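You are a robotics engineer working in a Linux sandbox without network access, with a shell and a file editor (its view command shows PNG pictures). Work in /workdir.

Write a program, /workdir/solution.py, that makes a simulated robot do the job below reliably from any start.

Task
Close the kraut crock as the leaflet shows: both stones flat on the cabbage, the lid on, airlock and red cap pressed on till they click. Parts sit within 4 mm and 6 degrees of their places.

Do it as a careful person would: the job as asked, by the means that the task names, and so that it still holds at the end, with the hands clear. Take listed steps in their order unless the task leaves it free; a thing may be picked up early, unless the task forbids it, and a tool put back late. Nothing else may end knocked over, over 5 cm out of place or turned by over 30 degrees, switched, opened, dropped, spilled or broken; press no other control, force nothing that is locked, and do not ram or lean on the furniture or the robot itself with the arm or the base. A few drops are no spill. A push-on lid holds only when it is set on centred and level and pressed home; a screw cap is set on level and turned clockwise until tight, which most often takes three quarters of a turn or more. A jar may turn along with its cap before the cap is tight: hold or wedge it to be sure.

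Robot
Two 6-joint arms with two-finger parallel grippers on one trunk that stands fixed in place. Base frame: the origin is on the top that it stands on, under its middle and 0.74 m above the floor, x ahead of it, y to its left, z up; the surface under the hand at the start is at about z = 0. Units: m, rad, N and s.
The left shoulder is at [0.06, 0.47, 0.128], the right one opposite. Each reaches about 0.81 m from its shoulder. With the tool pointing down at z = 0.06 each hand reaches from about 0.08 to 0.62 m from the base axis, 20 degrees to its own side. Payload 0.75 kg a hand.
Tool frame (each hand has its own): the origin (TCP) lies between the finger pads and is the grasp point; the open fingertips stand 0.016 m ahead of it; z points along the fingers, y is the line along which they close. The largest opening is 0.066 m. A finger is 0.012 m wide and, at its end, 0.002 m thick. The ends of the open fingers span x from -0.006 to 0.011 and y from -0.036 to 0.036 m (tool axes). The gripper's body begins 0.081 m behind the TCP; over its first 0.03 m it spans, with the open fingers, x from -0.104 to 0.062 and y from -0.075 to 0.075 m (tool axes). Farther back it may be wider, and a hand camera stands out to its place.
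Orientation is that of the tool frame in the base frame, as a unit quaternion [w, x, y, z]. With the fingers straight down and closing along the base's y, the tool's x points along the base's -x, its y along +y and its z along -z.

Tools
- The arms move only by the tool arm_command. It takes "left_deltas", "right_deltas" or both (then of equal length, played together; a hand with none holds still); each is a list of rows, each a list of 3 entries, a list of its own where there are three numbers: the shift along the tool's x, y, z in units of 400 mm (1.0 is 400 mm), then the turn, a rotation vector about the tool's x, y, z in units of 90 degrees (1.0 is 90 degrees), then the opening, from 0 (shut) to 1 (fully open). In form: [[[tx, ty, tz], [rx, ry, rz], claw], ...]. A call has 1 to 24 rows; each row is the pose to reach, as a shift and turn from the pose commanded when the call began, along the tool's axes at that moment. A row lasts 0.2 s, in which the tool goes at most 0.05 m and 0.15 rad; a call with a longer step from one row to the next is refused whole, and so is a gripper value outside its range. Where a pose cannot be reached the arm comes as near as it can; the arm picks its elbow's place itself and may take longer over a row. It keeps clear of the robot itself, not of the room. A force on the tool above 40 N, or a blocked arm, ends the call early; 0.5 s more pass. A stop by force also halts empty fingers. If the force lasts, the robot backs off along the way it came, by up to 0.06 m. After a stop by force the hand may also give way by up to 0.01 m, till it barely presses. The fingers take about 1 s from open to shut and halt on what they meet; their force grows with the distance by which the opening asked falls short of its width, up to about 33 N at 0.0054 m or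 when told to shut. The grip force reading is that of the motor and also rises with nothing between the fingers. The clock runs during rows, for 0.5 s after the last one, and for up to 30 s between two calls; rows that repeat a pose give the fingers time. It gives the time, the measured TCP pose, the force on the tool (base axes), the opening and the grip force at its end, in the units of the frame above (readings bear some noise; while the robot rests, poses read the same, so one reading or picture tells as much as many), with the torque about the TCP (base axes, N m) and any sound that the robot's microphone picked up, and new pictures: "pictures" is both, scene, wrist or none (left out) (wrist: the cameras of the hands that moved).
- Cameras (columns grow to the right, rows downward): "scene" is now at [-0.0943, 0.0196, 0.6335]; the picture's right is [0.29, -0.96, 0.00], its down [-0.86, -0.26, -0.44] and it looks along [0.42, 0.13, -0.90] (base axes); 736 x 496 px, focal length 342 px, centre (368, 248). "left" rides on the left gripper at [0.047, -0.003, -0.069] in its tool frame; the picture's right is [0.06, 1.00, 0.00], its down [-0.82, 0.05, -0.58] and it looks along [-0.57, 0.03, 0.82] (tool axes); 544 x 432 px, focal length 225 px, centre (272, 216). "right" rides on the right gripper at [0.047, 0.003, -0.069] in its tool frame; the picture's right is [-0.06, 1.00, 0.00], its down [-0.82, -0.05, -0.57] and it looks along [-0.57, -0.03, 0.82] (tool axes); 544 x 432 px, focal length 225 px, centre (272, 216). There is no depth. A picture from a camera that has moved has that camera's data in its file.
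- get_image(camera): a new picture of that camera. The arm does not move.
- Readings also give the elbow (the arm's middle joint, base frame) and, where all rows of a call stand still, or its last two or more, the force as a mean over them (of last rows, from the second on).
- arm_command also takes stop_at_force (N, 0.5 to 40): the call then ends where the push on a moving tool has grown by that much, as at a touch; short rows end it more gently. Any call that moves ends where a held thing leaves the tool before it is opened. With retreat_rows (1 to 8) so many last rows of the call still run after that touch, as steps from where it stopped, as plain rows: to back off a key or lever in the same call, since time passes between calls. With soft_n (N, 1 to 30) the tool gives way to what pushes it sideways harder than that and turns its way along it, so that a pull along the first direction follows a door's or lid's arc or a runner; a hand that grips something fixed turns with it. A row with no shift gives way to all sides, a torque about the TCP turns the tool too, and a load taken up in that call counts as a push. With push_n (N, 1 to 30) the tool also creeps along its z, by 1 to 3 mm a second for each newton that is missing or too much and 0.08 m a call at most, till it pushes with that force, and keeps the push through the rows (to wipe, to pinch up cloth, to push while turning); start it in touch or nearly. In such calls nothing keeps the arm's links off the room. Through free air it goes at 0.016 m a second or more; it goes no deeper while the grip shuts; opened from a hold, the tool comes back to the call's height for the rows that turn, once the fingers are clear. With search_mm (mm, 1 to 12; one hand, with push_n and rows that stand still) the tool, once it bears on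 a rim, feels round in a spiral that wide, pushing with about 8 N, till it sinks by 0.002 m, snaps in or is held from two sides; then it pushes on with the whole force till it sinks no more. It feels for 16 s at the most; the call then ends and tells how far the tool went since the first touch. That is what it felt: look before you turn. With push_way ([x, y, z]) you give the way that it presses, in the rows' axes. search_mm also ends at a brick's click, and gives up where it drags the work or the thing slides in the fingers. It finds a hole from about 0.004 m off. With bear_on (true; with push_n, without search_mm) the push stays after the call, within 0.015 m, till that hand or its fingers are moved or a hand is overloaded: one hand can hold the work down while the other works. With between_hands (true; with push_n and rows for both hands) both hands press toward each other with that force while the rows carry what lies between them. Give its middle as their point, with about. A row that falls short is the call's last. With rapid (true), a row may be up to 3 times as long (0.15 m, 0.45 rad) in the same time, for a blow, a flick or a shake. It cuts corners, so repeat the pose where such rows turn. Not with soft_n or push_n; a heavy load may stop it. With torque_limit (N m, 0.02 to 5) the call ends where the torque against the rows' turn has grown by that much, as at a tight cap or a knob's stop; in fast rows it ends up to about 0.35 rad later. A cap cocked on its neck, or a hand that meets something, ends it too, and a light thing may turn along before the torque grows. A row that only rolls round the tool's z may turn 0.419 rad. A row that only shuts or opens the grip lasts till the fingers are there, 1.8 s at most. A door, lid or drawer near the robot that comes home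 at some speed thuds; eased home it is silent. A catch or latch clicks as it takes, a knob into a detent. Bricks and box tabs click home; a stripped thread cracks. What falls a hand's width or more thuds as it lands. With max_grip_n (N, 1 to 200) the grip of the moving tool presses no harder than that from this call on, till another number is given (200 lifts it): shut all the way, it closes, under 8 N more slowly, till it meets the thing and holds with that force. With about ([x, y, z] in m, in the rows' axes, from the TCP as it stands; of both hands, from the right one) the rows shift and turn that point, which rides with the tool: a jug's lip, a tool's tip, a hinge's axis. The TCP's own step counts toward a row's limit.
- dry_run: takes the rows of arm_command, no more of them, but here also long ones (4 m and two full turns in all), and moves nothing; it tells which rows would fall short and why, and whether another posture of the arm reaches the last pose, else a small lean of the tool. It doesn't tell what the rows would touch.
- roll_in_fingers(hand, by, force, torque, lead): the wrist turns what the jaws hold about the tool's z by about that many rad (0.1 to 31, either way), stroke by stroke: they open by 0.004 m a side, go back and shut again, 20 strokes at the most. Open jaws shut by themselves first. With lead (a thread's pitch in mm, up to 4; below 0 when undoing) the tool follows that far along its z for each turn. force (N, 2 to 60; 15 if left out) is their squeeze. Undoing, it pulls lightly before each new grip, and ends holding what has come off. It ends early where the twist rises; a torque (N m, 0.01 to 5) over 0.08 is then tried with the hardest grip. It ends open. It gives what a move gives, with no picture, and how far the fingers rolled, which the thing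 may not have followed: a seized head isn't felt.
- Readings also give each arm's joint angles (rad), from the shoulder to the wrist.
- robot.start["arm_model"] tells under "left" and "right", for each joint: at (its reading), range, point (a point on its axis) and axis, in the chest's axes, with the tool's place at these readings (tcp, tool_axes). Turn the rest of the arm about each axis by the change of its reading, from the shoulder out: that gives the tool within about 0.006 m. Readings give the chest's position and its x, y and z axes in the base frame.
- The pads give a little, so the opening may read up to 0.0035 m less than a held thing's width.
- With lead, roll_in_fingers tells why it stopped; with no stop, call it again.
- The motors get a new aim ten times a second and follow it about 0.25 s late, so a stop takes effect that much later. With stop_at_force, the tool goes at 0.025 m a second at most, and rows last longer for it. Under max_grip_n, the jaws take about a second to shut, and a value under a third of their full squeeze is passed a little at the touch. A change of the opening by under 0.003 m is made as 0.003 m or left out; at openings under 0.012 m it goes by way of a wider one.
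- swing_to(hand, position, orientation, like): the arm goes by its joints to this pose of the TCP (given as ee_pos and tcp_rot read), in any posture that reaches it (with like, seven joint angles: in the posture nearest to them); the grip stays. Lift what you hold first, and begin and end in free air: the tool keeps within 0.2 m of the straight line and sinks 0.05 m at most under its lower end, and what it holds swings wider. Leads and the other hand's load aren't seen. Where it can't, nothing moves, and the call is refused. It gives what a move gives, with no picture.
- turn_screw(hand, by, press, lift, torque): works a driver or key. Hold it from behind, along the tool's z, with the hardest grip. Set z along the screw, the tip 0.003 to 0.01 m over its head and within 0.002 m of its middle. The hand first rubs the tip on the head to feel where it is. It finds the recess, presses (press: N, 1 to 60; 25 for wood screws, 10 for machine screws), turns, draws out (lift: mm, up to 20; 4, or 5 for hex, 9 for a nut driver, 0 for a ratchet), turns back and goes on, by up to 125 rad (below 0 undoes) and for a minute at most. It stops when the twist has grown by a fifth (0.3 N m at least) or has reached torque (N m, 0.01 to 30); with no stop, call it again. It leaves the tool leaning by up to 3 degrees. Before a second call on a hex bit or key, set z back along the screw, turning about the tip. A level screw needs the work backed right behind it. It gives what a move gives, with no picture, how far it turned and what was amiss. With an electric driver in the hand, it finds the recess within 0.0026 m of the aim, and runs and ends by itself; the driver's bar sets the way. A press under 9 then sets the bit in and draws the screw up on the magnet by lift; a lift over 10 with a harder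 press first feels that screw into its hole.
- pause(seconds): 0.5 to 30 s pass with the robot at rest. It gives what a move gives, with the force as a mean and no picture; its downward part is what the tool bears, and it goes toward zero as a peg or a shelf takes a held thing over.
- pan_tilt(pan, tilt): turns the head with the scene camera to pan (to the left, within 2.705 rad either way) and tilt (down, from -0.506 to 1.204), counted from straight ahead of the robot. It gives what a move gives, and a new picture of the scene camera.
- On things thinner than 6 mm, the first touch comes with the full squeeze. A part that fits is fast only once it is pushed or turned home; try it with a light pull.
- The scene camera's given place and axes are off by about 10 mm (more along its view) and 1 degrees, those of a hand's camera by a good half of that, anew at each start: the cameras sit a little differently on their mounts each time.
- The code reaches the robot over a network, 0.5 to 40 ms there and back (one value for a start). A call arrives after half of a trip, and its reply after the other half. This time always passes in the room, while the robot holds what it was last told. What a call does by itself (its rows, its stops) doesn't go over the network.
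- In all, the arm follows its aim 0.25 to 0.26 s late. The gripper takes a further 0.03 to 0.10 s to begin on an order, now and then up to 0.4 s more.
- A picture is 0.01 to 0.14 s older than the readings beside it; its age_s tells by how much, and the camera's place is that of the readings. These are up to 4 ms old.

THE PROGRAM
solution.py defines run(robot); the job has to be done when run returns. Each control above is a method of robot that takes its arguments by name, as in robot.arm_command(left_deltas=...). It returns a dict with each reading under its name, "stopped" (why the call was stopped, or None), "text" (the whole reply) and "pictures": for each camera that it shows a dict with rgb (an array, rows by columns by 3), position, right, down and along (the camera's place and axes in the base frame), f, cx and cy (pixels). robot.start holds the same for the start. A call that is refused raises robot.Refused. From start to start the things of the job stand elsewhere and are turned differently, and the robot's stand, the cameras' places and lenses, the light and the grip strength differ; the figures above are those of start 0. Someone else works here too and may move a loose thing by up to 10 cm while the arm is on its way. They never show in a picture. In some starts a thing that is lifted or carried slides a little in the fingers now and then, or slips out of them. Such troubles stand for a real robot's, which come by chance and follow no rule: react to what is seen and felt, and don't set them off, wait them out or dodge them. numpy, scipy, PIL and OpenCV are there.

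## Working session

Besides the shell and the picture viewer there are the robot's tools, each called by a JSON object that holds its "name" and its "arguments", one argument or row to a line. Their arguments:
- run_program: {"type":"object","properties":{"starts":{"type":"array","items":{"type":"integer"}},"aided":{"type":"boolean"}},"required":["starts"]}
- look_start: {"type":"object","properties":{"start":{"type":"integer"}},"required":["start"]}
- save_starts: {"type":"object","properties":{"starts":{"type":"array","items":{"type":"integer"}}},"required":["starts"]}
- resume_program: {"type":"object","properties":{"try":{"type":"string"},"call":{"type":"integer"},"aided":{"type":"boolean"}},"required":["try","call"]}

Start 0 reads:
time_s: 0.0
left_ee_pos: [0.3308, 0.2569, 0.2479]
left_tcp_rot: [-0.008, 0.002, 1.0, 0.006]
left_wrist_force: [-0.3, 0.4, -0.5]
left_moment: [0.02, 0.02, 0.0]
left_opening: 0.0661
left_grasp_force: 0.1
left_joint angles: [0.667, -0.037, 0.0, 1.548, 0.0, 1.649, 0.663]
left_elbow: [0.0979, 0.4399, 0.43]
right_ee_pos: [0.3445, -0.0675, 0.2453]
right_tcp_rot: [-0.007, -0.005, 1.0, -0.01]
right_wrist_force: [-1.0, -1.2, 0.6]
right_moment: [0.03, 0.01, 0.01]
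right_opening: 0.0661
right_grasp_force: 0.2
right_joint angles: [0.955, 0.583, 0.0, 0.651, 0.002, 1.932, 0.944]
right_elbow: [0.184, -0.295, 0.346]
chest position: [-0.0001, 0.0001, 0.128]
chest axes: [[1.0, -0.0004, 0.0], [0.0004, 1.0, 0.0], [0.0, 0.0, 1.0]]
head pan, tilt: [0.29, 1.117]
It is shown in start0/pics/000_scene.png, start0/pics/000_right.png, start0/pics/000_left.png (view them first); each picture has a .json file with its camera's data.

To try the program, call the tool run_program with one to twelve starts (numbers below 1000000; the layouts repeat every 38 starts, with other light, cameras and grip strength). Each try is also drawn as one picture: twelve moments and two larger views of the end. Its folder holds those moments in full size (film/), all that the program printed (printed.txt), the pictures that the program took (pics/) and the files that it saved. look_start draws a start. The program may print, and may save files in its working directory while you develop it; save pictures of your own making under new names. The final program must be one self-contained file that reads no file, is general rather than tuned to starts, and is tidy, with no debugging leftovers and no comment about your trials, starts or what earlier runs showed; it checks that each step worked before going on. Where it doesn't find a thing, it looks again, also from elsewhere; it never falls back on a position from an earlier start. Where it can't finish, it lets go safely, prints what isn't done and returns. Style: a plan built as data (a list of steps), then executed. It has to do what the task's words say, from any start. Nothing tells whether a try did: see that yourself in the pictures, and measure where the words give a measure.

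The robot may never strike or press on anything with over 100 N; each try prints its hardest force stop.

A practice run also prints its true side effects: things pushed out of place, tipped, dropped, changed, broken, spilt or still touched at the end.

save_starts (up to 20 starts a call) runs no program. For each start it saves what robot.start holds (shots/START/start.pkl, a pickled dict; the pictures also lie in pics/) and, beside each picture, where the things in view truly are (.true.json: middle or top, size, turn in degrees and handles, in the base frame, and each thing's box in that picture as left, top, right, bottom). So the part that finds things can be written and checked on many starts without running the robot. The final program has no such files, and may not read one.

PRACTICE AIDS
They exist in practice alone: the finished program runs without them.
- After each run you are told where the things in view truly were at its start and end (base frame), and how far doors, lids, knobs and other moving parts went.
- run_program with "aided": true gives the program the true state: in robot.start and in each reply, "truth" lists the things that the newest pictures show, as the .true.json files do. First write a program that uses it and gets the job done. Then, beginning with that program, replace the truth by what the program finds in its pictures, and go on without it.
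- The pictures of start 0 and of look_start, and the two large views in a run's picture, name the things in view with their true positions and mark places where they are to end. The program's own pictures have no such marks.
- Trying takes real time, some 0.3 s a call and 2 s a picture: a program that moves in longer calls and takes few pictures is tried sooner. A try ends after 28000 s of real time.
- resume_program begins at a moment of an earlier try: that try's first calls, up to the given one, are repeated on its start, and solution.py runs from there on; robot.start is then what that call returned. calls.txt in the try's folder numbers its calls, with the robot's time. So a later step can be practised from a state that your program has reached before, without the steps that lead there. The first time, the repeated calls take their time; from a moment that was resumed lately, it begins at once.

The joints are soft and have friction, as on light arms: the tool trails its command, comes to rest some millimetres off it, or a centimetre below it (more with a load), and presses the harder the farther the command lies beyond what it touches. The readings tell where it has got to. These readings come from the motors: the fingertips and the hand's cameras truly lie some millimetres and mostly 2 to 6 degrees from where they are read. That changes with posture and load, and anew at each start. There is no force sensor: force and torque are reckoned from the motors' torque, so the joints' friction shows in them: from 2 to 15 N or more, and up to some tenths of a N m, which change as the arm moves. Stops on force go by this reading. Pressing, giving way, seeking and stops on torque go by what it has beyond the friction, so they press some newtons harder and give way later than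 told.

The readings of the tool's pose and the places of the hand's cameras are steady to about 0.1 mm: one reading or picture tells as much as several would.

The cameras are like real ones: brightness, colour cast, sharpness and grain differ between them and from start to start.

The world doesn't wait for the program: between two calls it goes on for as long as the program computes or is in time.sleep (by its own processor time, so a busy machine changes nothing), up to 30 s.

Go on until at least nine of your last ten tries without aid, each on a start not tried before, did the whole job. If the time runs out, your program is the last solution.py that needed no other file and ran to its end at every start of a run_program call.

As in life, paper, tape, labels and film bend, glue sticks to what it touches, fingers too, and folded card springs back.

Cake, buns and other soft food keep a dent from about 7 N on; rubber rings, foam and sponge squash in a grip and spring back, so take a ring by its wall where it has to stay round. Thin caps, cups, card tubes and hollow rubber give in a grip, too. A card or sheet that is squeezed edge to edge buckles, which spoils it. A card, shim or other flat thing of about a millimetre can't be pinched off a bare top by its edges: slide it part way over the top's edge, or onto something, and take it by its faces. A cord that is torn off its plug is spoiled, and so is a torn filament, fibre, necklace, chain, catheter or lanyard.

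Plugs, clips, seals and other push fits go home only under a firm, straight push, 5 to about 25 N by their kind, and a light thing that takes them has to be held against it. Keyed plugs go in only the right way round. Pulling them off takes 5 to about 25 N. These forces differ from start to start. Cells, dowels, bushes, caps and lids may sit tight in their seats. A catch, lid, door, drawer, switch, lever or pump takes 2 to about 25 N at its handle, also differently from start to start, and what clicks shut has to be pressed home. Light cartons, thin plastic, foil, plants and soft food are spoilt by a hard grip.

```bash
cd /workdir; ls -laR . | head -50; cat start0/pics/*.json; nproc; free -g; python3 -V
```

```text
.:
total 16
drwxr-xr-x  4 agent agent 4096 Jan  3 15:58 .
drwxr-xr-x 22 root  root  4096 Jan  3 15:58 ..
drwxr-xr-x  2 agent agent 4096 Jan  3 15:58 pics
drwxr-xr-x  3 agent agent 4096 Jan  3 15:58 start0

./pics:
total 8
drwxr-xr-x 2 agent agent 4096 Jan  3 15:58 .
drwxr-xr-x 4 agent agent 4096 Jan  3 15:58 ..

./start0:
total 12
drwxr-xr-x 3 agent agent 4096 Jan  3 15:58 .
drwxr-xr-x 4 agent agent 4096 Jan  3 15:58 ..
drwxr-xr-x 2 agent agent 4096 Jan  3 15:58 pics

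./start0/pics:
total 1372
drwxr-xr-x 2 agent agent   4096 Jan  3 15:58 .
drwxr-xr-x 3 agent agent   4096 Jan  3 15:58 ..
-rw-r--r-- 1 agent agent    198 Jan  1  1970 000_left.json
-rw-r--r-- 1 agent agent 373051 Jan  1  1970 000_left.png
-rw-r--r-- 1 agent agent    198 Jan  1  1970 000_right.json
-rw-r--r-- 1 agent agent 388394 Jan  1  1970 000_right.png
-rw-r--r-- 1 agent agent    199 Jan  1  1970 000_scene.json
-rw-r--r-- 1 agent agent 616976 Jan  1  1970 000_scene.png
{"position": [0.2856, 0.2538, 0.3163], "right": [-0.0562, 0.9983, 0.0124], "down": [0.8259, 0.0395, 0.5623], "along": [0.5609, 0.0419, -0.8268], "f": 224.9, "cx": 272.0, "cy": 216.0, "age_s": 0.016}{"position": [0.2993, -0.0641, 0.314], "right": [0.0503, 0.9986, -0.02], "down": [0.8258, -0.0303, 0.5631], "along": [0.5617, -0.0448, -0.8261], "f": 224.9, "cx": 272.0, "cy": 216.0, "age_s": 0.016}{"position": [-0.0943, 0.0196, 0.6335], "right": [0.2855, -0.9584, 0.0], "down": [-0.8614, -0.2566, -0.4384], "along": [0.4202, 0.1252, -0.8988], "f": 341.6, "cx": 368.0, "cy": 248.0, "age_s": 0.019}2
               total        used        free      shared  buff/cache   available
Mem:               3           0           3           0           0           3
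Swap:              0           0           0
Python 3.13.15
```

View /workdir/start0/pics/000_scene.png

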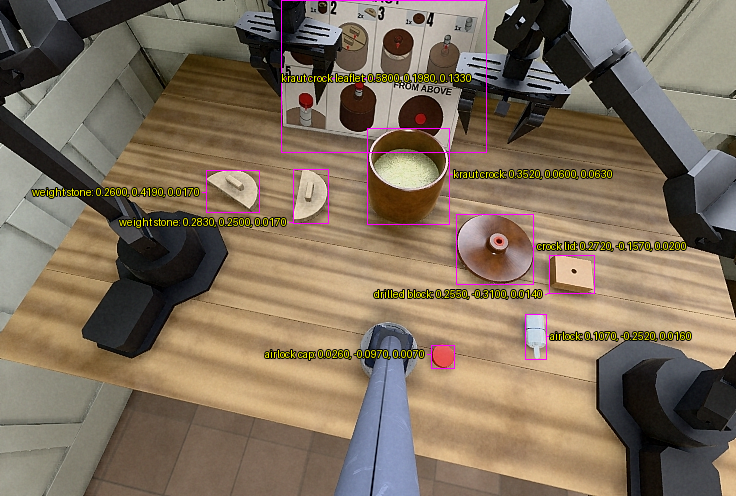

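View /workdir/start0/pics/000_right.png

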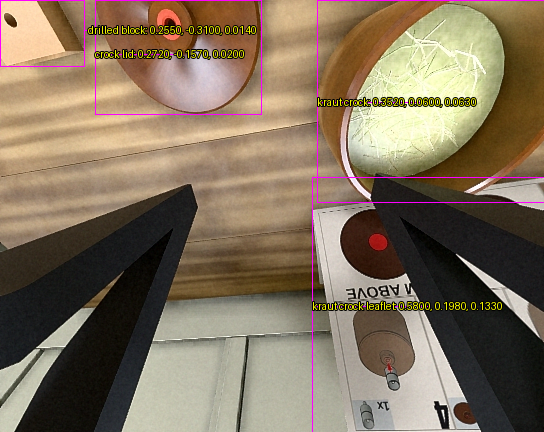

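View /workdir/start0/pics/000_left.png

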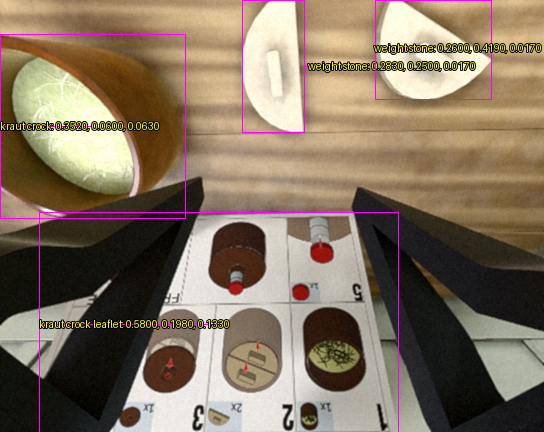

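{"name": "save_starts", "arguments": {
  "starts": [0,1,2,3,4,5,6,7,8,9,10,11,12,13,14,15,16,17,18,19]
}}

```text
shots/0: start.pkl, pics/000_scene.true.json, pics/000_right.true.json, pics/000_left.true.json
shots/1: start.pkl, pics/000_scene.true.json, pics/000_right.true.json, pics/000_left.true.json
shots/2: start.pkl, pics/000_scene.true.json, pics/000_right.true.json, pics/000_left.true.json
shots/3: start.pkl, pics/000_scene.true.json, pics/000_right.true.json, pics/000_left.true.json
shots/4: start.pkl, pics/000_scene.true.json, pics/000_right.true.json, pics/000_left.true.json
shots/5: start.pkl, pics/000_scene.true.json, pics/000_right.true.json, pics/000_left.true.json
shots/6: start.pkl, pics/000_scene.true.json, pics/000_right.true.json, pics/000_left.true.json
shots/7: start.pkl, pics/000_scene.true.json, pics/000_right.true.json, pics/000_left.true.json
shots/8: start.pkl, pics/000_scene.true.json, pics/000_right.true.json, pics/000_left.true.json
shots/9: start.pkl, pics/000_scene.true.json, pics/000_right.true.json, pics/000_left.true.json
shots/10: start.pkl, pics/000_scene.true.json, pics/000_right.true.json, pics/000_left.true.json
shots/11: start.pkl, pics/000_scene.true.json, pics/000_right.true.json, pics/000_left.true.json
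shots/12: start.pkl, pics/000_scene.true.json, pics/000_right.true.json, pics/000_left.true.json
shots/13: start.pkl, pics/000_scene.true.json, pics/000_right.true.json, pics/000_left.true.json
shots/14: start.pkl, pics/000_scene.true.json, pics/000_right.true.json, pics/000_left.true.json
shots/15: start.pkl, pics/000_scene.true.json, pics/000_right.true.json, pics/000_left.true.json
shots/16: start.pkl, pics/000_scene.true.json, pics/000_right.true.json, pics/000_left.true.json
shots/17: start.pkl, pics/000_scene.true.json, pics/000_right.true.json, pics/000_left.true.json
shots/18: start.pkl, pics/000_scene.true.json, pics/000_right.true.json, pics/000_left.true.json
shots/19: start.pkl, pics/000_scene.true.json, pics/000_right.true.json, pics/000_left.true.json
```

{"name": "look_start", "arguments": {
  "start": 1
}}

```text
time_s: 0.0
left_ee_pos: [0.3033, 0.183, 0.2965]
left_tcp_rot: [-0.007, 0.002, 1.0, 0.008]
left_wrist_force: [0.8, -0.2, -0.6]
left_moment: [0.04, -0.03, 0.03]
left_opening: 0.066
left_grasp_force: 0.1
left_joint angles: [0.867, 0.105, 0.0, 1.211, 0.002, 1.848, 0.864]
left_elbow: [0.118, 0.401, 0.4199]
right_ee_pos: [0.2782, -0.0752, 0.2882]
right_tcp_rot: [-0.005, -0.005, 1.0, -0.011]
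right_wrist_force: [-0.7, -0.6, -0.2]
right_moment: [0.0, -0.02, 0.0]
right_opening: 0.066
right_grasp_force: 0.0
right_joint angles: [1.066, 0.421, 0.0, 0.775, 0.0, 1.97, 1.056]
right_elbow: [0.145, -0.315, 0.3779]
chest position: [-0.0001, -0.0, 0.128]
chest axes: [[1.0, 0.0, 0.0], [0.0, 1.0, 0.0], [0.0, 0.0, 1.0]]
head pan, tilt: [0.026, 0.984]
pictures: runs/002_start1/pics/000_scene.png, runs/002_start1/pics/000_right.png, runs/002_start1/pics/000_left.png
```

{"name": "save_starts", "arguments": {
  "starts": [20,21,22,23,24,25,26,27,28,29,30,31,32,33,34,35,36,37]
}}

```text
shots/20: start.pkl, pics/000_scene.true.json, pics/000_right.true.json, pics/000_left.true.json
shots/21: start.pkl, pics/000_scene.true.json, pics/000_right.true.json, pics/000_left.true.json
shots/22: start.pkl, pics/000_scene.true.json, pics/000_right.true.json, pics/000_left.true.json
shots/23: start.pkl, pics/000_scene.true.json, pics/000_right.true.json, pics/000_left.true.json
shots/24: start.pkl, pics/000_scene.true.json, pics/000_right.true.json, pics/000_left.true.json
shots/25: start.pkl, pics/000_scene.true.json, pics/000_right.true.json, pics/000_left.true.json
shots/26: start.pkl, pics/000_scene.true.json, pics/000_right.true.json, pics/000_left.true.json
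shots/27: start.pkl, pics/000_scene.true.json, pics/000_right.true.json, pics/000_left.true.json
shots/28: start.pkl, pics/000_scene.true.json, pics/000_right.true.json, pics/000_left.true.json
shots/29: start.pkl, pics/000_scene.true.json, pics/000_right.true.json, pics/000_left.true.json
shots/30: start.pkl, pics/000_scene.true.json, pics/000_right.true.json, pics/000_left.true.json
shots/31: start.pkl, pics/000_scene.true.json, pics/000_right.true.json, pics/000_left.true.json
shots/32: start.pkl, pics/000_scene.true.json, pics/000_right.true.json, pics/000_left.true.json
shots/33: start.pkl, pics/000_scene.true.json, pics/000_right.true.json, pics/000_left.true.json
shots/34: start.pkl, pics/000_scene.true.json, pics/000_right.true.json, pics/000_left.true.json
shots/35: start.pkl, pics/000_scene.true.json, pics/000_right.true.json, pics/000_left.true.json
shots/36: start.pkl, pics/000_scene.true.json, pics/000_right.true.json, pics/000_left.true.json
shots/37: start.pkl, pics/000_scene.true.json, pics/000_right.true.json, pics/000_left.true.json
```

```bash
cd /workdir; cat shots/0/pics/000_scene.true.json; echo; ls shots/0/pics; python3 -c "
import pickle
d=pickle.load(open('shots/0/start.pkl','rb'))
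for k,v in d.items():
    if k=='pictures':
        for c,p in v.items(): print(c,{a:(b.shape if hasattr(b,'shape') and b.ndim>1 else b) for a,b in p.items()})
    else: print(k,repr(v))
"; pip list 2>/dev/null
```

```text
{"time_s": 0.0, "things": [{"name": "kraut crock", "centre": [0.352, 0.06, 0.063], "size": [0.158, 0.158, 0.125], "yaw": 107.0, "tilt": 0, "foot_top_z": [0.0, 0.125], "box": [367, 128, 449, 224]}, {"name": "weight stone", "centre": [0.283, 0.25, 0.017], "size": [0.136, 0.066, 0.034], "yaw": -168.0, "tilt": 0, "foot_top_z": [0.0, 0.034], "box": [293, 169, 328, 223]}, {"name": "weight stone", "centre": [0.26, 0.419, 0.017], "size": [0.136, 0.066, 0.034], "yaw": -109.0, "tilt": 0, "foot_top_z": [0.0, 0.034], "box": [206, 170, 259, 212]}, {"name": "crock lid", "centre": [0.272, -0.157, 0.02], "size": [0.158, 0.158, 0.039], "yaw": -69.0, "tilt": 0, "foot_top_z": [0.0, 0.039], "box": [456, 214, 533, 284]}, {"name": "airlock", "centre": [0.107, -0.252, 0.016], "size": [0.032, 0.032, 0.076], "yaw": -172.0, "tilt": 90, "foot_top_z": [0.0, 0.032], "box": [525, 314, 546, 359]}, {"name": "airlock cap", "centre": [0.026, -0.097, 0.007], "size": [0.039, 0.039, 0.014], "yaw": 143.0, "tilt": 0, "foot_top_z": [0.0, 0.014], "box": [431, 345, 454, 368]}, {"name": "kraut crock leaflet", "centre": [0.58, 0.198, 0.133], "size": [0.42, 0.193, 0.265], "yaw": -84.0, "tilt": 0, "foot_top_z": [0.0, 0.265], "box": [281, 0, 486, 152]}, {"name": "drilled block", "centre": [0.255, -0.31, 0.014], "size": [0.07, 0.06, 0.028], "yaw": -85.0, "tilt": 0, "foot_top_z": [0.0, 0.028], "box": [549, 255, 594, 293]}]}
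000_left.json
000_left.png
000_left.true.json
000_right.json
000_right.png
000_right.true.json
000_scene.json
000_scene.png
000_scene.true.json
stopped None
text 'time_s: 0.0\nleft_ee_pos: [0.3308, 0.2569, 0.2479]\nleft_tcp_rot: [-0.008, 0.002, 1.0, 0.006]\nleft_wrist_force: [-0.3, 0.4, -0.5]\nleft_moment: [0.02, 0.02, 0.0]\nleft_opening: 0.0661\nleft_grasp_force: 0.1\nleft_joint angles: [0.667, -0.037, 0.0, 1.548, 0.0, 1.649, 0.663]\nleft_elbow: [0.0979, 0.4399, 0.43]\nright_ee_pos: [0.3445, -0.0675, 0.2453]\nright_tcp_rot: [-0.007, -0.005, 1.0, -0.01]\nright_wrist_force: [-1.0, -1.2, 0.6]\nright_moment: [0.03, 0.01, 0.01]\nright_opening: 0.0661\nright_grasp_force: 0.2\nright_joint angles: [0.955, 0.583, 0.0, 0.651, 0.002, 1.932, 0.944]\nright_elbow: [0.184, -0.295, 0.346]\nchest position: [-0.0001, 0.0001, 0.128]\nchest axes: [[1.0, -0.0004, 0.0], [0.0004, 1.0, 0.0], [0.0, 0.0, 1.0]]\nhead pan, tilt: [0.29, 1.117]'
time_s 0.0
left_ee_pos [0.3308, 0.2569, 0.2479]
left_tcp_rot [-0.008, 0.002, 1.0, 0.006]
left_wrist_force [-0.3, 0.4, -0.5]
left_moment [0.02, 0.02, 0.0]
left_opening 0.0661
left_grasp_force 0.1
left_joint angles [0.667, -0.037, 0.0, 1.548, 0.0, 1.649, 0.663]
left_elbow [0.0979, 0.4399, 0.43]
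right_ee_pos [0.3445, -0.0675, 0.2453]
right_tcp_rot [-0.007, -0.005, 1.0, -0.01]
right_wrist_force [-1.0, -1.2, 0.6]
right_moment [0.03, 0.01, 0.01]
right_opening 0.0661
right_grasp_force 0.2
right_joint angles [0.955, 0.583, 0.0, 0.651, 0.002, 1.932, 0.944]
right_elbow [0.184, -0.295, 0.346]
chest position [-0.0001, 0.0001, 0.128]
chest axes [[1.0, -0.0004, 0.0], [0.0004, 1.0, 0.0], [0.0, 0.0, 1.0]]
head pan, tilt [0.29, 1.117]
scene {'position': array([-0.0943,  0.0196,  0.6335]), 'right': array([ 0.2855, -0.9584,  0.    ]), 'down': array([-0.8614, -0.2566, -0.4384]), 'along': array([ 0.4202,  0.1252, -0.8988]), 'f': 341.6, 'cx': 368.0, 'cy': 248.0, 'age_s': 0.019, 'rgb': (496, 736, 3)}
right {'position': array([ 0.2993, -0.0641,  0.314 ]), 'right': array([ 0.0503,  0.9986, -0.02  ]), 'down': array([ 0.8258, -0.0303,  0.5631]), 'along': array([ 0.5617, -0.0448, -0.8261]), 'f': 224.9, 'cx': 272.0, 'cy': 216.0, 'age_s': 0.016, 'rgb': (432, 544, 3)}
left {'position': array([0.2856, 0.2538, 0.3163]), 'right': array([-0.0562,  0.9983,  0.0124]), 'down': array([0.8259, 0.0395, 0.5623]), 'along': array([ 0.5609,  0.0419, -0.8268]), 'f': 224.9, 'cx': 272.0, 'cy': 216.0, 'age_s': 0.016, 'rgb': (432, 544, 3)}
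arm_model {'left': {'at': [0.66672, -0.03595, 0.0, 1.54846, 0.00052, 1.64881, 0.66323], 'range': [[-3.05433, 3.05433], [-1.81514, 1.22173], [0.0, 0.0], [0.03491, 3.10669], [-3.05433, 3.05433], [-1.8326, 2.19911], [-3.05433, 3.05433]], 'point': [[0.06, 0.47, -0.048], [0.06, 0.47, 0.0], [0.06, 0.47, 0.0], [0.0983, 0.4399, 0.302], [0.2552, 0.3164, 0.3136], [0.3337, 0.2547, 0.3194], [0.332, 0.2559, 0.2147]], 'axis': [[0.0, 0.0, -1.0], [0.6184, 0.7859, 0.0], [0.0, 0.0, 0.0], [0.6184, 0.7859, 0.0], [-0.7846, 0.6173, -0.0582], [0.6184, 0.7859, -0.0006], [0.0159, -0.0118, 0.9998]], 'slides': [False, False, False, False, False, False, False], 'tcp': [0.3306, 0.257, 0.1197], 'tool_axes': [[-0.9999, 0.0026, 0.0151], [0.0028, 0.9999, 0.0117], [-0.0151, 0.0118, -0.9998]]}, 'right': {'at': [0.95487, 0.58242, 0.0, 0.65101, 0.0014, 1.93243, 0.9444], 'range': [[-3.05433, 3.05433], [-1.81514, 1.22173], [0.0, 0.0], [0.03491, 3.10669], [-3.05433, 3.05433], [-1.8326, 2.19911], [-3.05433, 3.05433]], 'point': [[0.06, -0.47, -0.048], [0.06, -0.47, 0.0], [0.06, -0.47, 0.0], [0.1841, -0.2947, 0.2178], [0.2931, -0.1406, 0.284], [0.3476, -0.0636, 0.3171], [0.346, -0.0656, 0.2124]], 'axis': [[0.0, 0.0, 1.0], [-0.8163, 0.5776, 0.0], [0.0, 0.0, 0.0], [-0.8163, 0.5776, 0.0], [0.5451, 0.7703, 0.3309], [-0.8165, 0.5773, 0.0013], [-0.0151, -0.0191, -0.9997]], 'slides': [False, False, False, False, False, False, False], 'tcp': [0.3446, -0.0674, 0.1174], 'tool_axes': [[-0.9998, -0.0101, 0.0145], [-0.0104, 0.9998, -0.019], [-0.0143, -0.0191, -0.9997]]}}
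```

View /workdir/runs/002_start1/pics/000_scene.png

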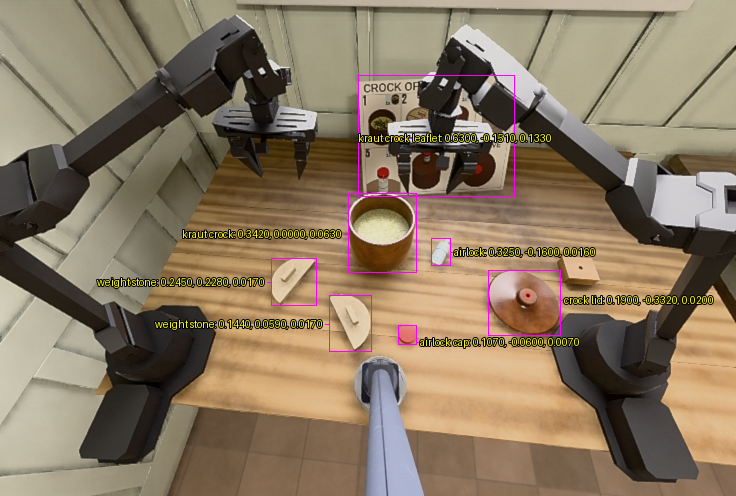

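```bash
cd /workdir; python3 -c "
import json,pickle
for s in range(38):
    T={}
    for c in ['scene','left','right']:
        for t in json.load(open(f'shots/{s}/pics/000_{c}.true.json'))['things']:
            T[(t['name'],tuple(t['centre']))]=t
    d=pickle.load(open(f'shots/{s}/start.pkl','rb'))
    print(s,'L',d['left_ee_pos'],'R',d['right_ee_pos'],d['head pan, tilt'], d['pictures']['scene']['f'], d['pictures']['left']['f'])
    for k in sorted(T):
        t=T[k]; print('    ',t['name'][:20].ljust(20),t['centre'],t['size'],t['yaw'],t['tilt'])
" > layouts.txt; head -90 layouts.txt
python3 -c "
from PIL import Image
for b in range(0,38,6):
    W=Image.new('RGB',(736*2,496*3))
    for i in range(6):
        if b+i<38: W.paste(Image.open(f'shots/{b+i}/pics/000_scene.png'),(736*(i%2),496*(i//2)))
    W.save(f'/tmp/sheet{b}.png')
"
```

```text
0 L [0.3308, 0.2569, 0.2479] R [0.3445, -0.0675, 0.2453] [0.29, 1.117] 341.6 224.9
     airlock              [0.107, -0.252, 0.016] [0.032, 0.032, 0.076] -172.0 90
     airlock cap          [0.026, -0.097, 0.007] [0.039, 0.039, 0.014] 143.0 0
     crock lid            [0.272, -0.157, 0.02] [0.158, 0.158, 0.039] -69.0 0
     drilled block        [0.255, -0.31, 0.014] [0.07, 0.06, 0.028] -85.0 0
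     kraut crock          [0.352, 0.06, 0.063] [0.158, 0.158, 0.125] 107.0 0
     kraut crock leaflet  [0.58, 0.198, 0.133] [0.42, 0.193, 0.265] -84.0 0
     weight stone         [0.26, 0.419, 0.017] [0.136, 0.066, 0.034] -109.0 0
     weight stone         [0.283, 0.25, 0.017] [0.136, 0.066, 0.034] -168.0 0
1 L [0.3033, 0.183, 0.2965] R [0.2782, -0.0752, 0.2882] [0.026, 0.984] 292.4 224.9
     airlock              [0.325, -0.16, 0.016] [0.032, 0.032, 0.076] -29.0 90
     airlock cap          [0.107, -0.06, 0.007] [0.039, 0.039, 0.014] 44.0 0
     crock lid            [0.19, -0.332, 0.02] [0.158, 0.158, 0.039] 96.0 0
     kraut crock          [0.342, 0.0, 0.063] [0.158, 0.158, 0.125] -70.0 0
     kraut crock leaflet  [0.63, -0.151, 0.133] [0.42, 0.193, 0.265] -85.0 0
     weight stone         [0.144, 0.059, 0.017] [0.136, 0.066, 0.034] -151.0 0
     weight stone         [0.245, 0.228, 0.017] [0.136, 0.066, 0.034] -30.0 0
2 L [0.3283, 0.1299, 0.2465] R [0.3156, -0.1574, 0.2466] [-0.072, 1.061] 322.0 224.9
     airlock              [0.381, -0.47, 0.016] [0.032, 0.032, 0.076] 107.0 90
     airlock cap          [0.164, -0.384, 0.007] [0.039, 0.039, 0.014] 4.0 0
     crock lid            [0.238, -0.224, 0.02] [0.158, 0.158, 0.039] -35.0 0
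     drilled block        [0.343, -0.383, 0.014] [0.07, 0.06, 0.028] -86.0 0
     kraut crock          [0.28, 0.017, 0.063] [0.158, 0.158, 0.125] 178.0 0
     kraut crock leaflet  [0.612, 0.099, 0.133] [0.42, 0.193, 0.265] -80.0 0
     weight stone         [0.19, 0.304, 0.017] [0.136, 0.066, 0.034] 145.0 0
     weight stone         [0.374, 0.223, 0.017] [0.136, 0.066, 0.034] 75.0 0
3 L [0.3275, 0.1329, 0.2458] R [0.3396, -0.0913, 0.2455] [-0.161, 1.038] 340.6 224.9
     airlock              [0.32, -0.209, 0.016] [0.032, 0.032, 0.076] -18.0 90
     airlock cap          [0.34, -0.312, 0.007] [0.039, 0.039, 0.014] 42.0 0
     crock lid            [0.165, -0.287, 0.02] [0.158, 0.158, 0.039] 21.0 0
     drilled block        [0.348, -0.443, 0.014] [0.07, 0.06, 0.028] -84.0 0
     kraut crock          [0.427, -0.036, 0.063] [0.158, 0.158, 0.125] -67.0 0
     kraut crock leaflet  [0.654, -0.016, 0.133] [0.42, 0.193, 0.265] -89.0 0
     weight stone         [0.115, 0.011, 0.017] [0.136, 0.066, 0.034] -95.0 0
     weight stone         [0.408, 0.346, 0.017] [0.136, 0.066, 0.034] 101.0 0
4 L [0.3008, 0.1864, 0.289] R [0.3396, -0.0906, 0.2452] [-0.197, 1.133] 369.4 224.9
     airlock              [0.07, -0.166, 0.016] [0.032, 0.032, 0.076] -121.0 90
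     airlock cap          [0.099, -0.309, 0.007] [0.039, 0.039, 0.014] -115.0 0
     crock lid            [0.316, -0.2, 0.02] [0.158, 0.158, 0.039] -173.0 0
     drilled block        [0.25, -0.36, 0.014] [0.07, 0.06, 0.028] -95.0 0
     kraut crock          [0.329, 0.035, 0.063] [0.158, 0.158, 0.125] -86.0 0
     kraut crock leaflet  [0.583, 0.038, 0.133] [0.42, 0.193, 0.265] -91.0 0
     weight stone         [0.106, 0.005, 0.017] [0.136, 0.066, 0.034] -92.0 0
     weight stone         [0.16, 0.229, 0.017] [0.136, 0.066, 0.034] 148.0 0
5 L [0.2891, 0.2046, 0.312] R [0.3451, -0.0653, 0.2444] [-0.028, 1.023] 327.1 224.9
     airlock              [0.17, -0.36, 0.016] [0.032, 0.032, 0.076] 107.0 90
     airlock cap          [0.361, -0.129, 0.007] [0.039, 0.039, 0.014] -88.0 0
     crock lid            [0.202, -0.11, 0.02] [0.158, 0.158, 0.039] 4.0 0
     drilled block        [0.284, -0.278, 0.014] [0.07, 0.06, 0.028] -91.0 0
     kraut crock          [0.271, 0.089, 0.063] [0.158, 0.158, 0.125] -104.0 0
     kraut crock leaflet  [0.639, 0.024, 0.133] [0.42, 0.193, 0.265] -84.0 0
     weight stone         [0.311, 0.386, 0.017] [0.136, 0.066, 0.034] 8.0 0
     weight stone         [0.349, 0.24, 0.017] [0.136, 0.066, 0.034] -11.0 0
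6 L [0.3158, 0.2748, 0.3019] R [0.2847, -0.0353, 0.2449] [0.087, 1.122] 295.5 224.9
     airlock              [0.128, -0.334, 0.016] [0.032, 0.032, 0.076] -59.0 90
     airlock cap          [0.201, -0.307, 0.007] [0.039, 0.039, 0.014] 103.0 0
     crock lid            [0.209, -0.122, 0.02] [0.158, 0.158, 0.039] -83.0 0
     drilled block        [0.268, -0.281, 0.014] [0.07, 0.06, 0.028] -89.0 0
     kraut crock          [0.321, 0.103, 0.063] [0.158, 0.158, 0.125] 3.0 0
     kraut crock leaflet  [0.566, 0.098, 0.133] [0.42, 0.193, 0.265] -86.0 0
     weight stone         [0.107, 0.188, 0.017] [0.136, 0.066, 0.034] 35.0 0
     weight stone         [0.327, 0.476, 0.017] [0.136, 0.066, 0.034] 10.0 0
7 L [0.3303, 0.1263, 0.2759] R [0.3082, -0.1711, 0.247] [-0.222, 1.112] 356.4 224.9
     airlock              [0.036, -0.265, 0.016] [0.032, 0.032, 0.076] -13.0 90
     airlock cap          [0.113, -0.137, 0.007] [0.039, 0.039, 0.014] 78.0 0
     crock lid            [0.312, -0.259, 0.02] [0.158, 0.158, 0.039] 158.0 0
     drilled block        [0.293, -0.439, 0.014] [0.07, 0.06, 0.028] -87.0 0
     kraut crock          [0.346, -0.01, 0.063] [0.158, 0.158, 0.125] -79.0 0
     kraut crock leaflet  [0.599, 0.0, 0.133] [0.42, 0.193, 0.265] -89.0 0
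     weight stone         [0.081, 0.135, 0.017] [0.136, 0.066, 0.034] 121.0 0
     weight stone         [0.369, 0.173, 0.017] [0.136, 0.066, 0.034] -179.0 0
8 L [0.3439, 0.0787, 0.2449] R [0.3582, -0.2951, 0.2462] [-0.129, 1.079] 374.4 224.9
     airlock              [0.474, -0.362, 0.016] [0.032, 0.032, 0.076] -82.0 90
     airlock cap          [0.123, -0.068, 0.007] [0.039, 0.039, 0.014] 61.0 0
     crock lid            [0.238, -0.247, 0.02] [0.158, 0.158, 0.039] 101.0 0
     drilled block        [0.31, -0.425, 0.014] [0.07, 0.06, 0.028] -83.0 0
     kraut crock          [0.267, -0.045, 0.063] [0.158, 0.158, 0.125] -86.0 0
     kraut crock leaflet  [0.62, -0.121, 0.133] [0.42, 0.193, 0.265] -85.0 0
     weight stone         [0.175, 0.158, 0.017] [0.136, 0.066, 0.034] 109.0 0
     weight stone         [0.327, 0.178, 0.017] [0.136, 0.066, 0.034] 110.0 0
9 L [0.2874, 0.0144, 0.2449] R [0.3156, -0.2743, 0.2706] [-0.197, 1.03] 285.1 224.9
     airlock              [0.414, -0.51, 0.016] [0.032, 0.032, 0.076] -129.0 90
     airlock cap          [0.34, -0.572, 0.007] [0.039, 0.039, 0.014] 171.0 0
     crock lid            [0.197, -0.298, 0.02] [0.158, 0.158, 0.039] -29.0 0
     drilled block        [0.31, -0.461, 0.014] [0.07, 0.06, 0.028] -89.0 0
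     kraut crock          [0.292, -0.072, 0.063] [0.158, 0.158, 0.125] -98.0 0
     kraut crock leaflet  [0.539, 0.013, 0.133] [0.42, 0.193, 0.265] -78.0 0
     weight stone         [0.195, 0.341, 0.017] [0.136, 0.066, 0.034] -92.0 0
     weight stone         [0.247, 0.126, 0.017] [0.136, 0.066, 0.034] -155.0 0
10 L [0.3302, 0.1247, 0.2454] R [0.3182, -0.152, 0.2461] [0.084, 1.068] 369.9 224.9
```

View /tmp/sheet0.png

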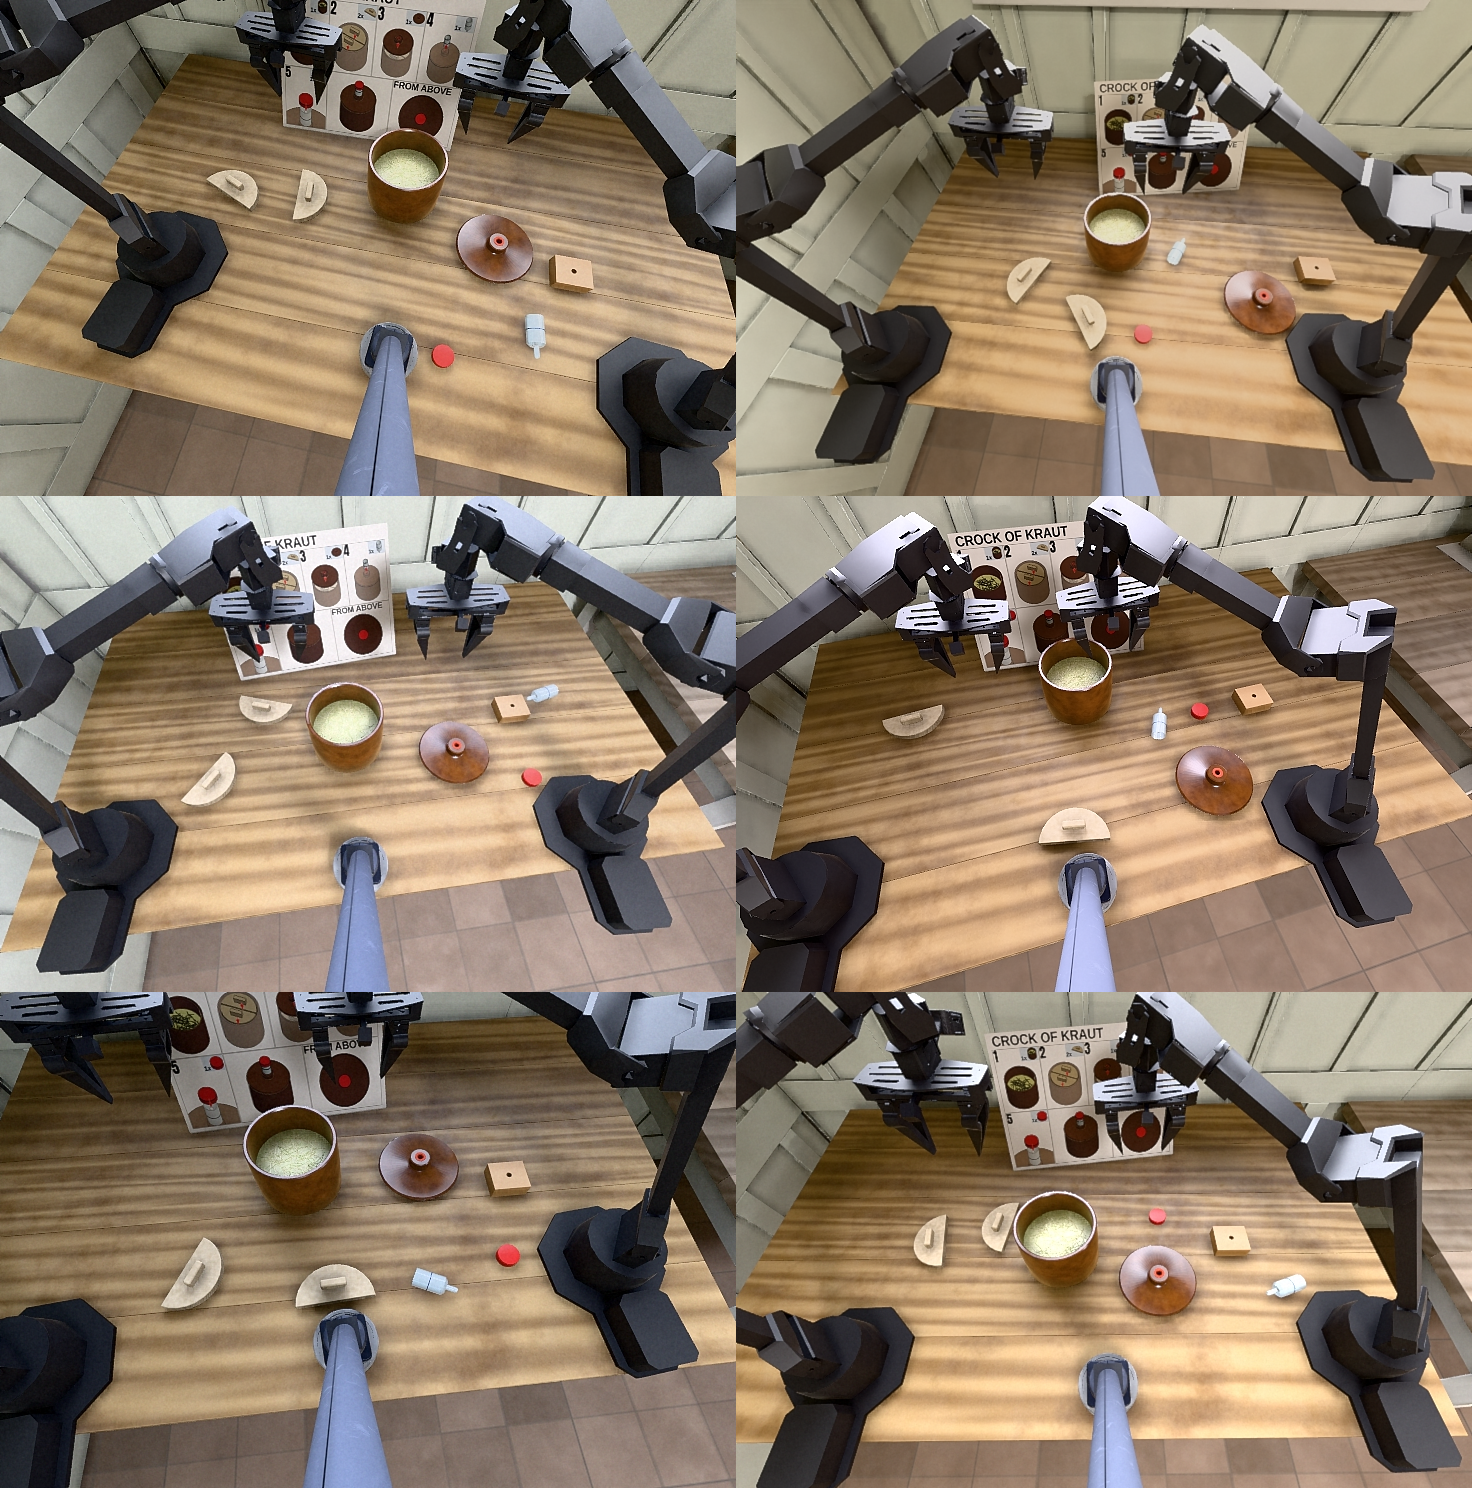

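```bash
cd /workdir; python3 -c "
import json,pickle
for s in range(38):
    T={}
    for c in ['scene','left','right']:
        for t in json.load(open(f'shots/{s}/pics/000_{c}.true.json'))['things']:
            T[(t['name'],tuple(t['centre']))]=t
    o=[]
    ab={'airlock':'A','airlock cap':'c','crock lid':'L','drilled block':'B','kraut crock':'K','kraut crock leaflet':'F','weight stone':'S'}
    for k in sorted(T):
        t=T[k]; n=ab.get(t['name'],t['name'])
        o.append(f\"{n}({t['centre'][0]*1000:.0f},{t['centre'][1]*1000:.0f}\"+(f\",{t['yaw']:.0f}\" if n in 'ASF' else '')+(f\" t{t['tilt']}\" if (n=='A' and t['tilt']!=90) or (n!='A' and t['tilt']!=0) else '')+')')
    print(s,' '.join(o))
"; cut -c1-100 layouts.txt | grep -o '\[[^]]*\] \[[^]]*\] ' | awk -F'] ' '{print $2}' | sort | uniq -c | sort -rn | head
```

```text
0 A(107,-252,-172) c(26,-97) L(272,-157) B(255,-310) K(352,60) F(580,198,-84) S(260,419,-109) S(283,250,-168)
1 A(325,-160,-29) c(107,-60) L(190,-332) K(342,0) F(630,-151,-85) S(144,59,-151) S(245,228,-30)
2 A(381,-470,107) c(164,-384) L(238,-224) B(343,-383) K(280,17) F(612,99,-80) S(190,304,145) S(374,223,75)
3 A(320,-209,-18) c(340,-312) L(165,-287) B(348,-443) K(427,-36) F(654,-16,-89) S(115,11,-95) S(408,346,101)
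4 A(70,-166,-121) c(99,-309) L(316,-200) B(250,-360) K(329,35) F(583,38,-91) S(106,5,-92) S(160,229,148)
5 A(170,-360,107) c(361,-129) L(202,-110) B(284,-278) K(271,89) F(639,24,-84) S(311,386,8) S(349,240,-11)
6 A(128,-334,-59) c(201,-307) L(209,-122) B(268,-281) K(321,103) F(566,98,-86) S(107,188,35) S(327,476,10)
7 A(36,-265,-13) c(113,-137) L(312,-259) B(293,-439) K(346,-10) F(599,0,-89) S(81,135,121) S(369,173,-179)
8 A(474,-362,-82) c(123,-68) L(238,-247) B(310,-425) K(267,-45) F(620,-121,-85) S(175,158,109) S(327,178,110)
9 A(414,-510,-129) c(340,-572) L(197,-298) B(310,-461) K(292,-72) F(539,13,-78) S(195,341,-92) S(247,126,-155)
10 A(158,-228,-125) c(83,-251) L(423,-263) B(312,-431) K(272,-54) F(657,-102,-95) S(257,291,-53) S(433,142,-15)
11 A(142,21,-28) c(122,-193) L(306,-108) B(319,-249) K(349,144) F(603,194,-78) S(122,285,-137) S(354,417,85)
12 A(297,-418,169) c(173,-66) L(325,-156) B(283,-297) K(395,47) F(633,-75,-103) S(284,278,-5) S(371,443,-138)
13 A(467,-351,-130) c(255,-107) L(404,25) B(379,-292) K(204,35) F(608,216,-92) S(116,250,-123) S(297,468,146)
14 A(256,-297,-91) c(471,-310) L(117,-274) B(345,-418) K(334,-109) F(581,77,-68) S(150,105,-56) S(197,330,-24)
15 A(320,-538,-12) c(208,-576) L(323,-299) B(254,-455) K(250,-65) F(596,-223,-90) S(194,158,108) S(432,306,-42)
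16 A(423,-411,159) c(174,-377) L(304,-287) B(325,-437) K(290,-77) F(605,-92,-74) S(182,330,-66) S(248,113,115)
17 A(349,-481,-28) c(188,-101) L(401,-214) B(366,-393) K(388,9) F(622,-108,-80) S(79,285,-30) S(186,87,-82)
18 A(474,-358,92) c(338,-187) L(163,-274) B(324,-376) K(338,-2) F(616,87,-88) S(121,49,104) S(218,354,67)
19 A(223,-366,165) c(139,-324) L(214,-123) B(302,-279) K(277,81) S(288,559,48) S(309,301,134)
20 A(104,-183,39) c(67,-342) L(293,-303) B(310,-458) K(297,-66) F(560,-7,-74) S(158,269,-32) S(342,179,-75)
21 A(21,-153,119) c(387,-480) L(335,-338) B(256,-478) K(289,-96) F(537,-141,-87) S(187,344,-137) S(240,77,-174)
22 A(80,-274,110) c(170,-77) L(300,-263) B(294,-436) K(412,-5) F(622,-37,-89) S(212,78,104) S(341,297,25)
23 A(180,-162,-45) c(424,-382) L(349,-227) B(259,-380) K(238,-17) F(650,-47,-95) S(185,294,-140) S(464,70,-144)
24 A(168,-363,75) c(199,-185) L(432,-138) B(282,-352) K(251,7) F(652,-18,-93) S(98,278,12) S(328,365,120)
25 A(307,-248,-96) c(26,-260) L(217,-102) B(236,-240) K(187,119) F(563,119,-85) S(47,312,164) S(295,359,129)
26 A(329,-283,-154) c(99,-266) L(263,-48) B(231,-221) K(142,132) F(490,201,-84) S(-31,264,-61) S(274,337,94)
27 A(386,-420,55) c(157,-268) L(309,-272) B(290,-429) K(360,-54) F(623,-94,-103) S(191,274,-144) S(385,150,-72)
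28 A(99,-260,-106) c(173,-403) L(396,-327) B(315,-486) K(304,-93) F(596,-102,-80) S(184,104,-149) S(221,267,34)
29 A(186,-310,171) c(186,-146) L(358,-201) B(283,-356) K(214,20) F(627,24,-98) S(202,277,-92) S(337,406,-34)
30 A(285,-495,-3) c(104,-342) L(149,-147) B(298,-366) K(401,-129) F(608,-112,-90) S(275,76,1) S(441,66,106)
31 A(235,205,78) c(356,355) L(62,199) B(167,358) K(413,-9) S(211,-86,-67) S(401,-299,-55)
32 A(453,-243,-108) c(59,-224) L(190,-121) B(332,-377) K(399,1) F(657,-87,-81) S(214,157,-10) S(239,325,10)
33 A(409,-323,-30) c(196,-321) L(175,-116) B(291,-281) K(180,73) F(626,162,-88) S(152,230,3) S(383,193,-176)
34 A(378,-334,-72) c(68,-93) L(290,-65) B(425,-262) K(370,204) F(635,63,-85) S(127,131,-144) S(214,476,117)
35 A(237,-407,10) c(218,-336) L(359,-175) B(309,-322) K(384,32) F(637,18,-98) S(165,129,43) S(289,379,-110)
36 A(106,-309,5) c(222,-472) L(393,-260) B(352,-413) K(313,-60) F(664,-105,-89) S(69,215,31) S(314,136,-127)
37 A(261,-502,-55) c(214,-414) L(161,-271) B(344,-447) K(192,-49) F(513,-150,-85) S(103,326,7) S(305,255,-86)
     76 [0.136, 0.066, 0.034
     38 [0.158, 0.158, 0.125
     38 [0.158, 0.158, 0.039
     38 [0.039, 0.039, 0.014
     38 [0.032, 0.032, 0.076
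     37 [0.07, 0.06, 0.028
     36 [0.42, 0.193, 0.265
      1 [0.29, 1.117
      1 [0.232, 1.051
      1 [0.215, 1.171
```

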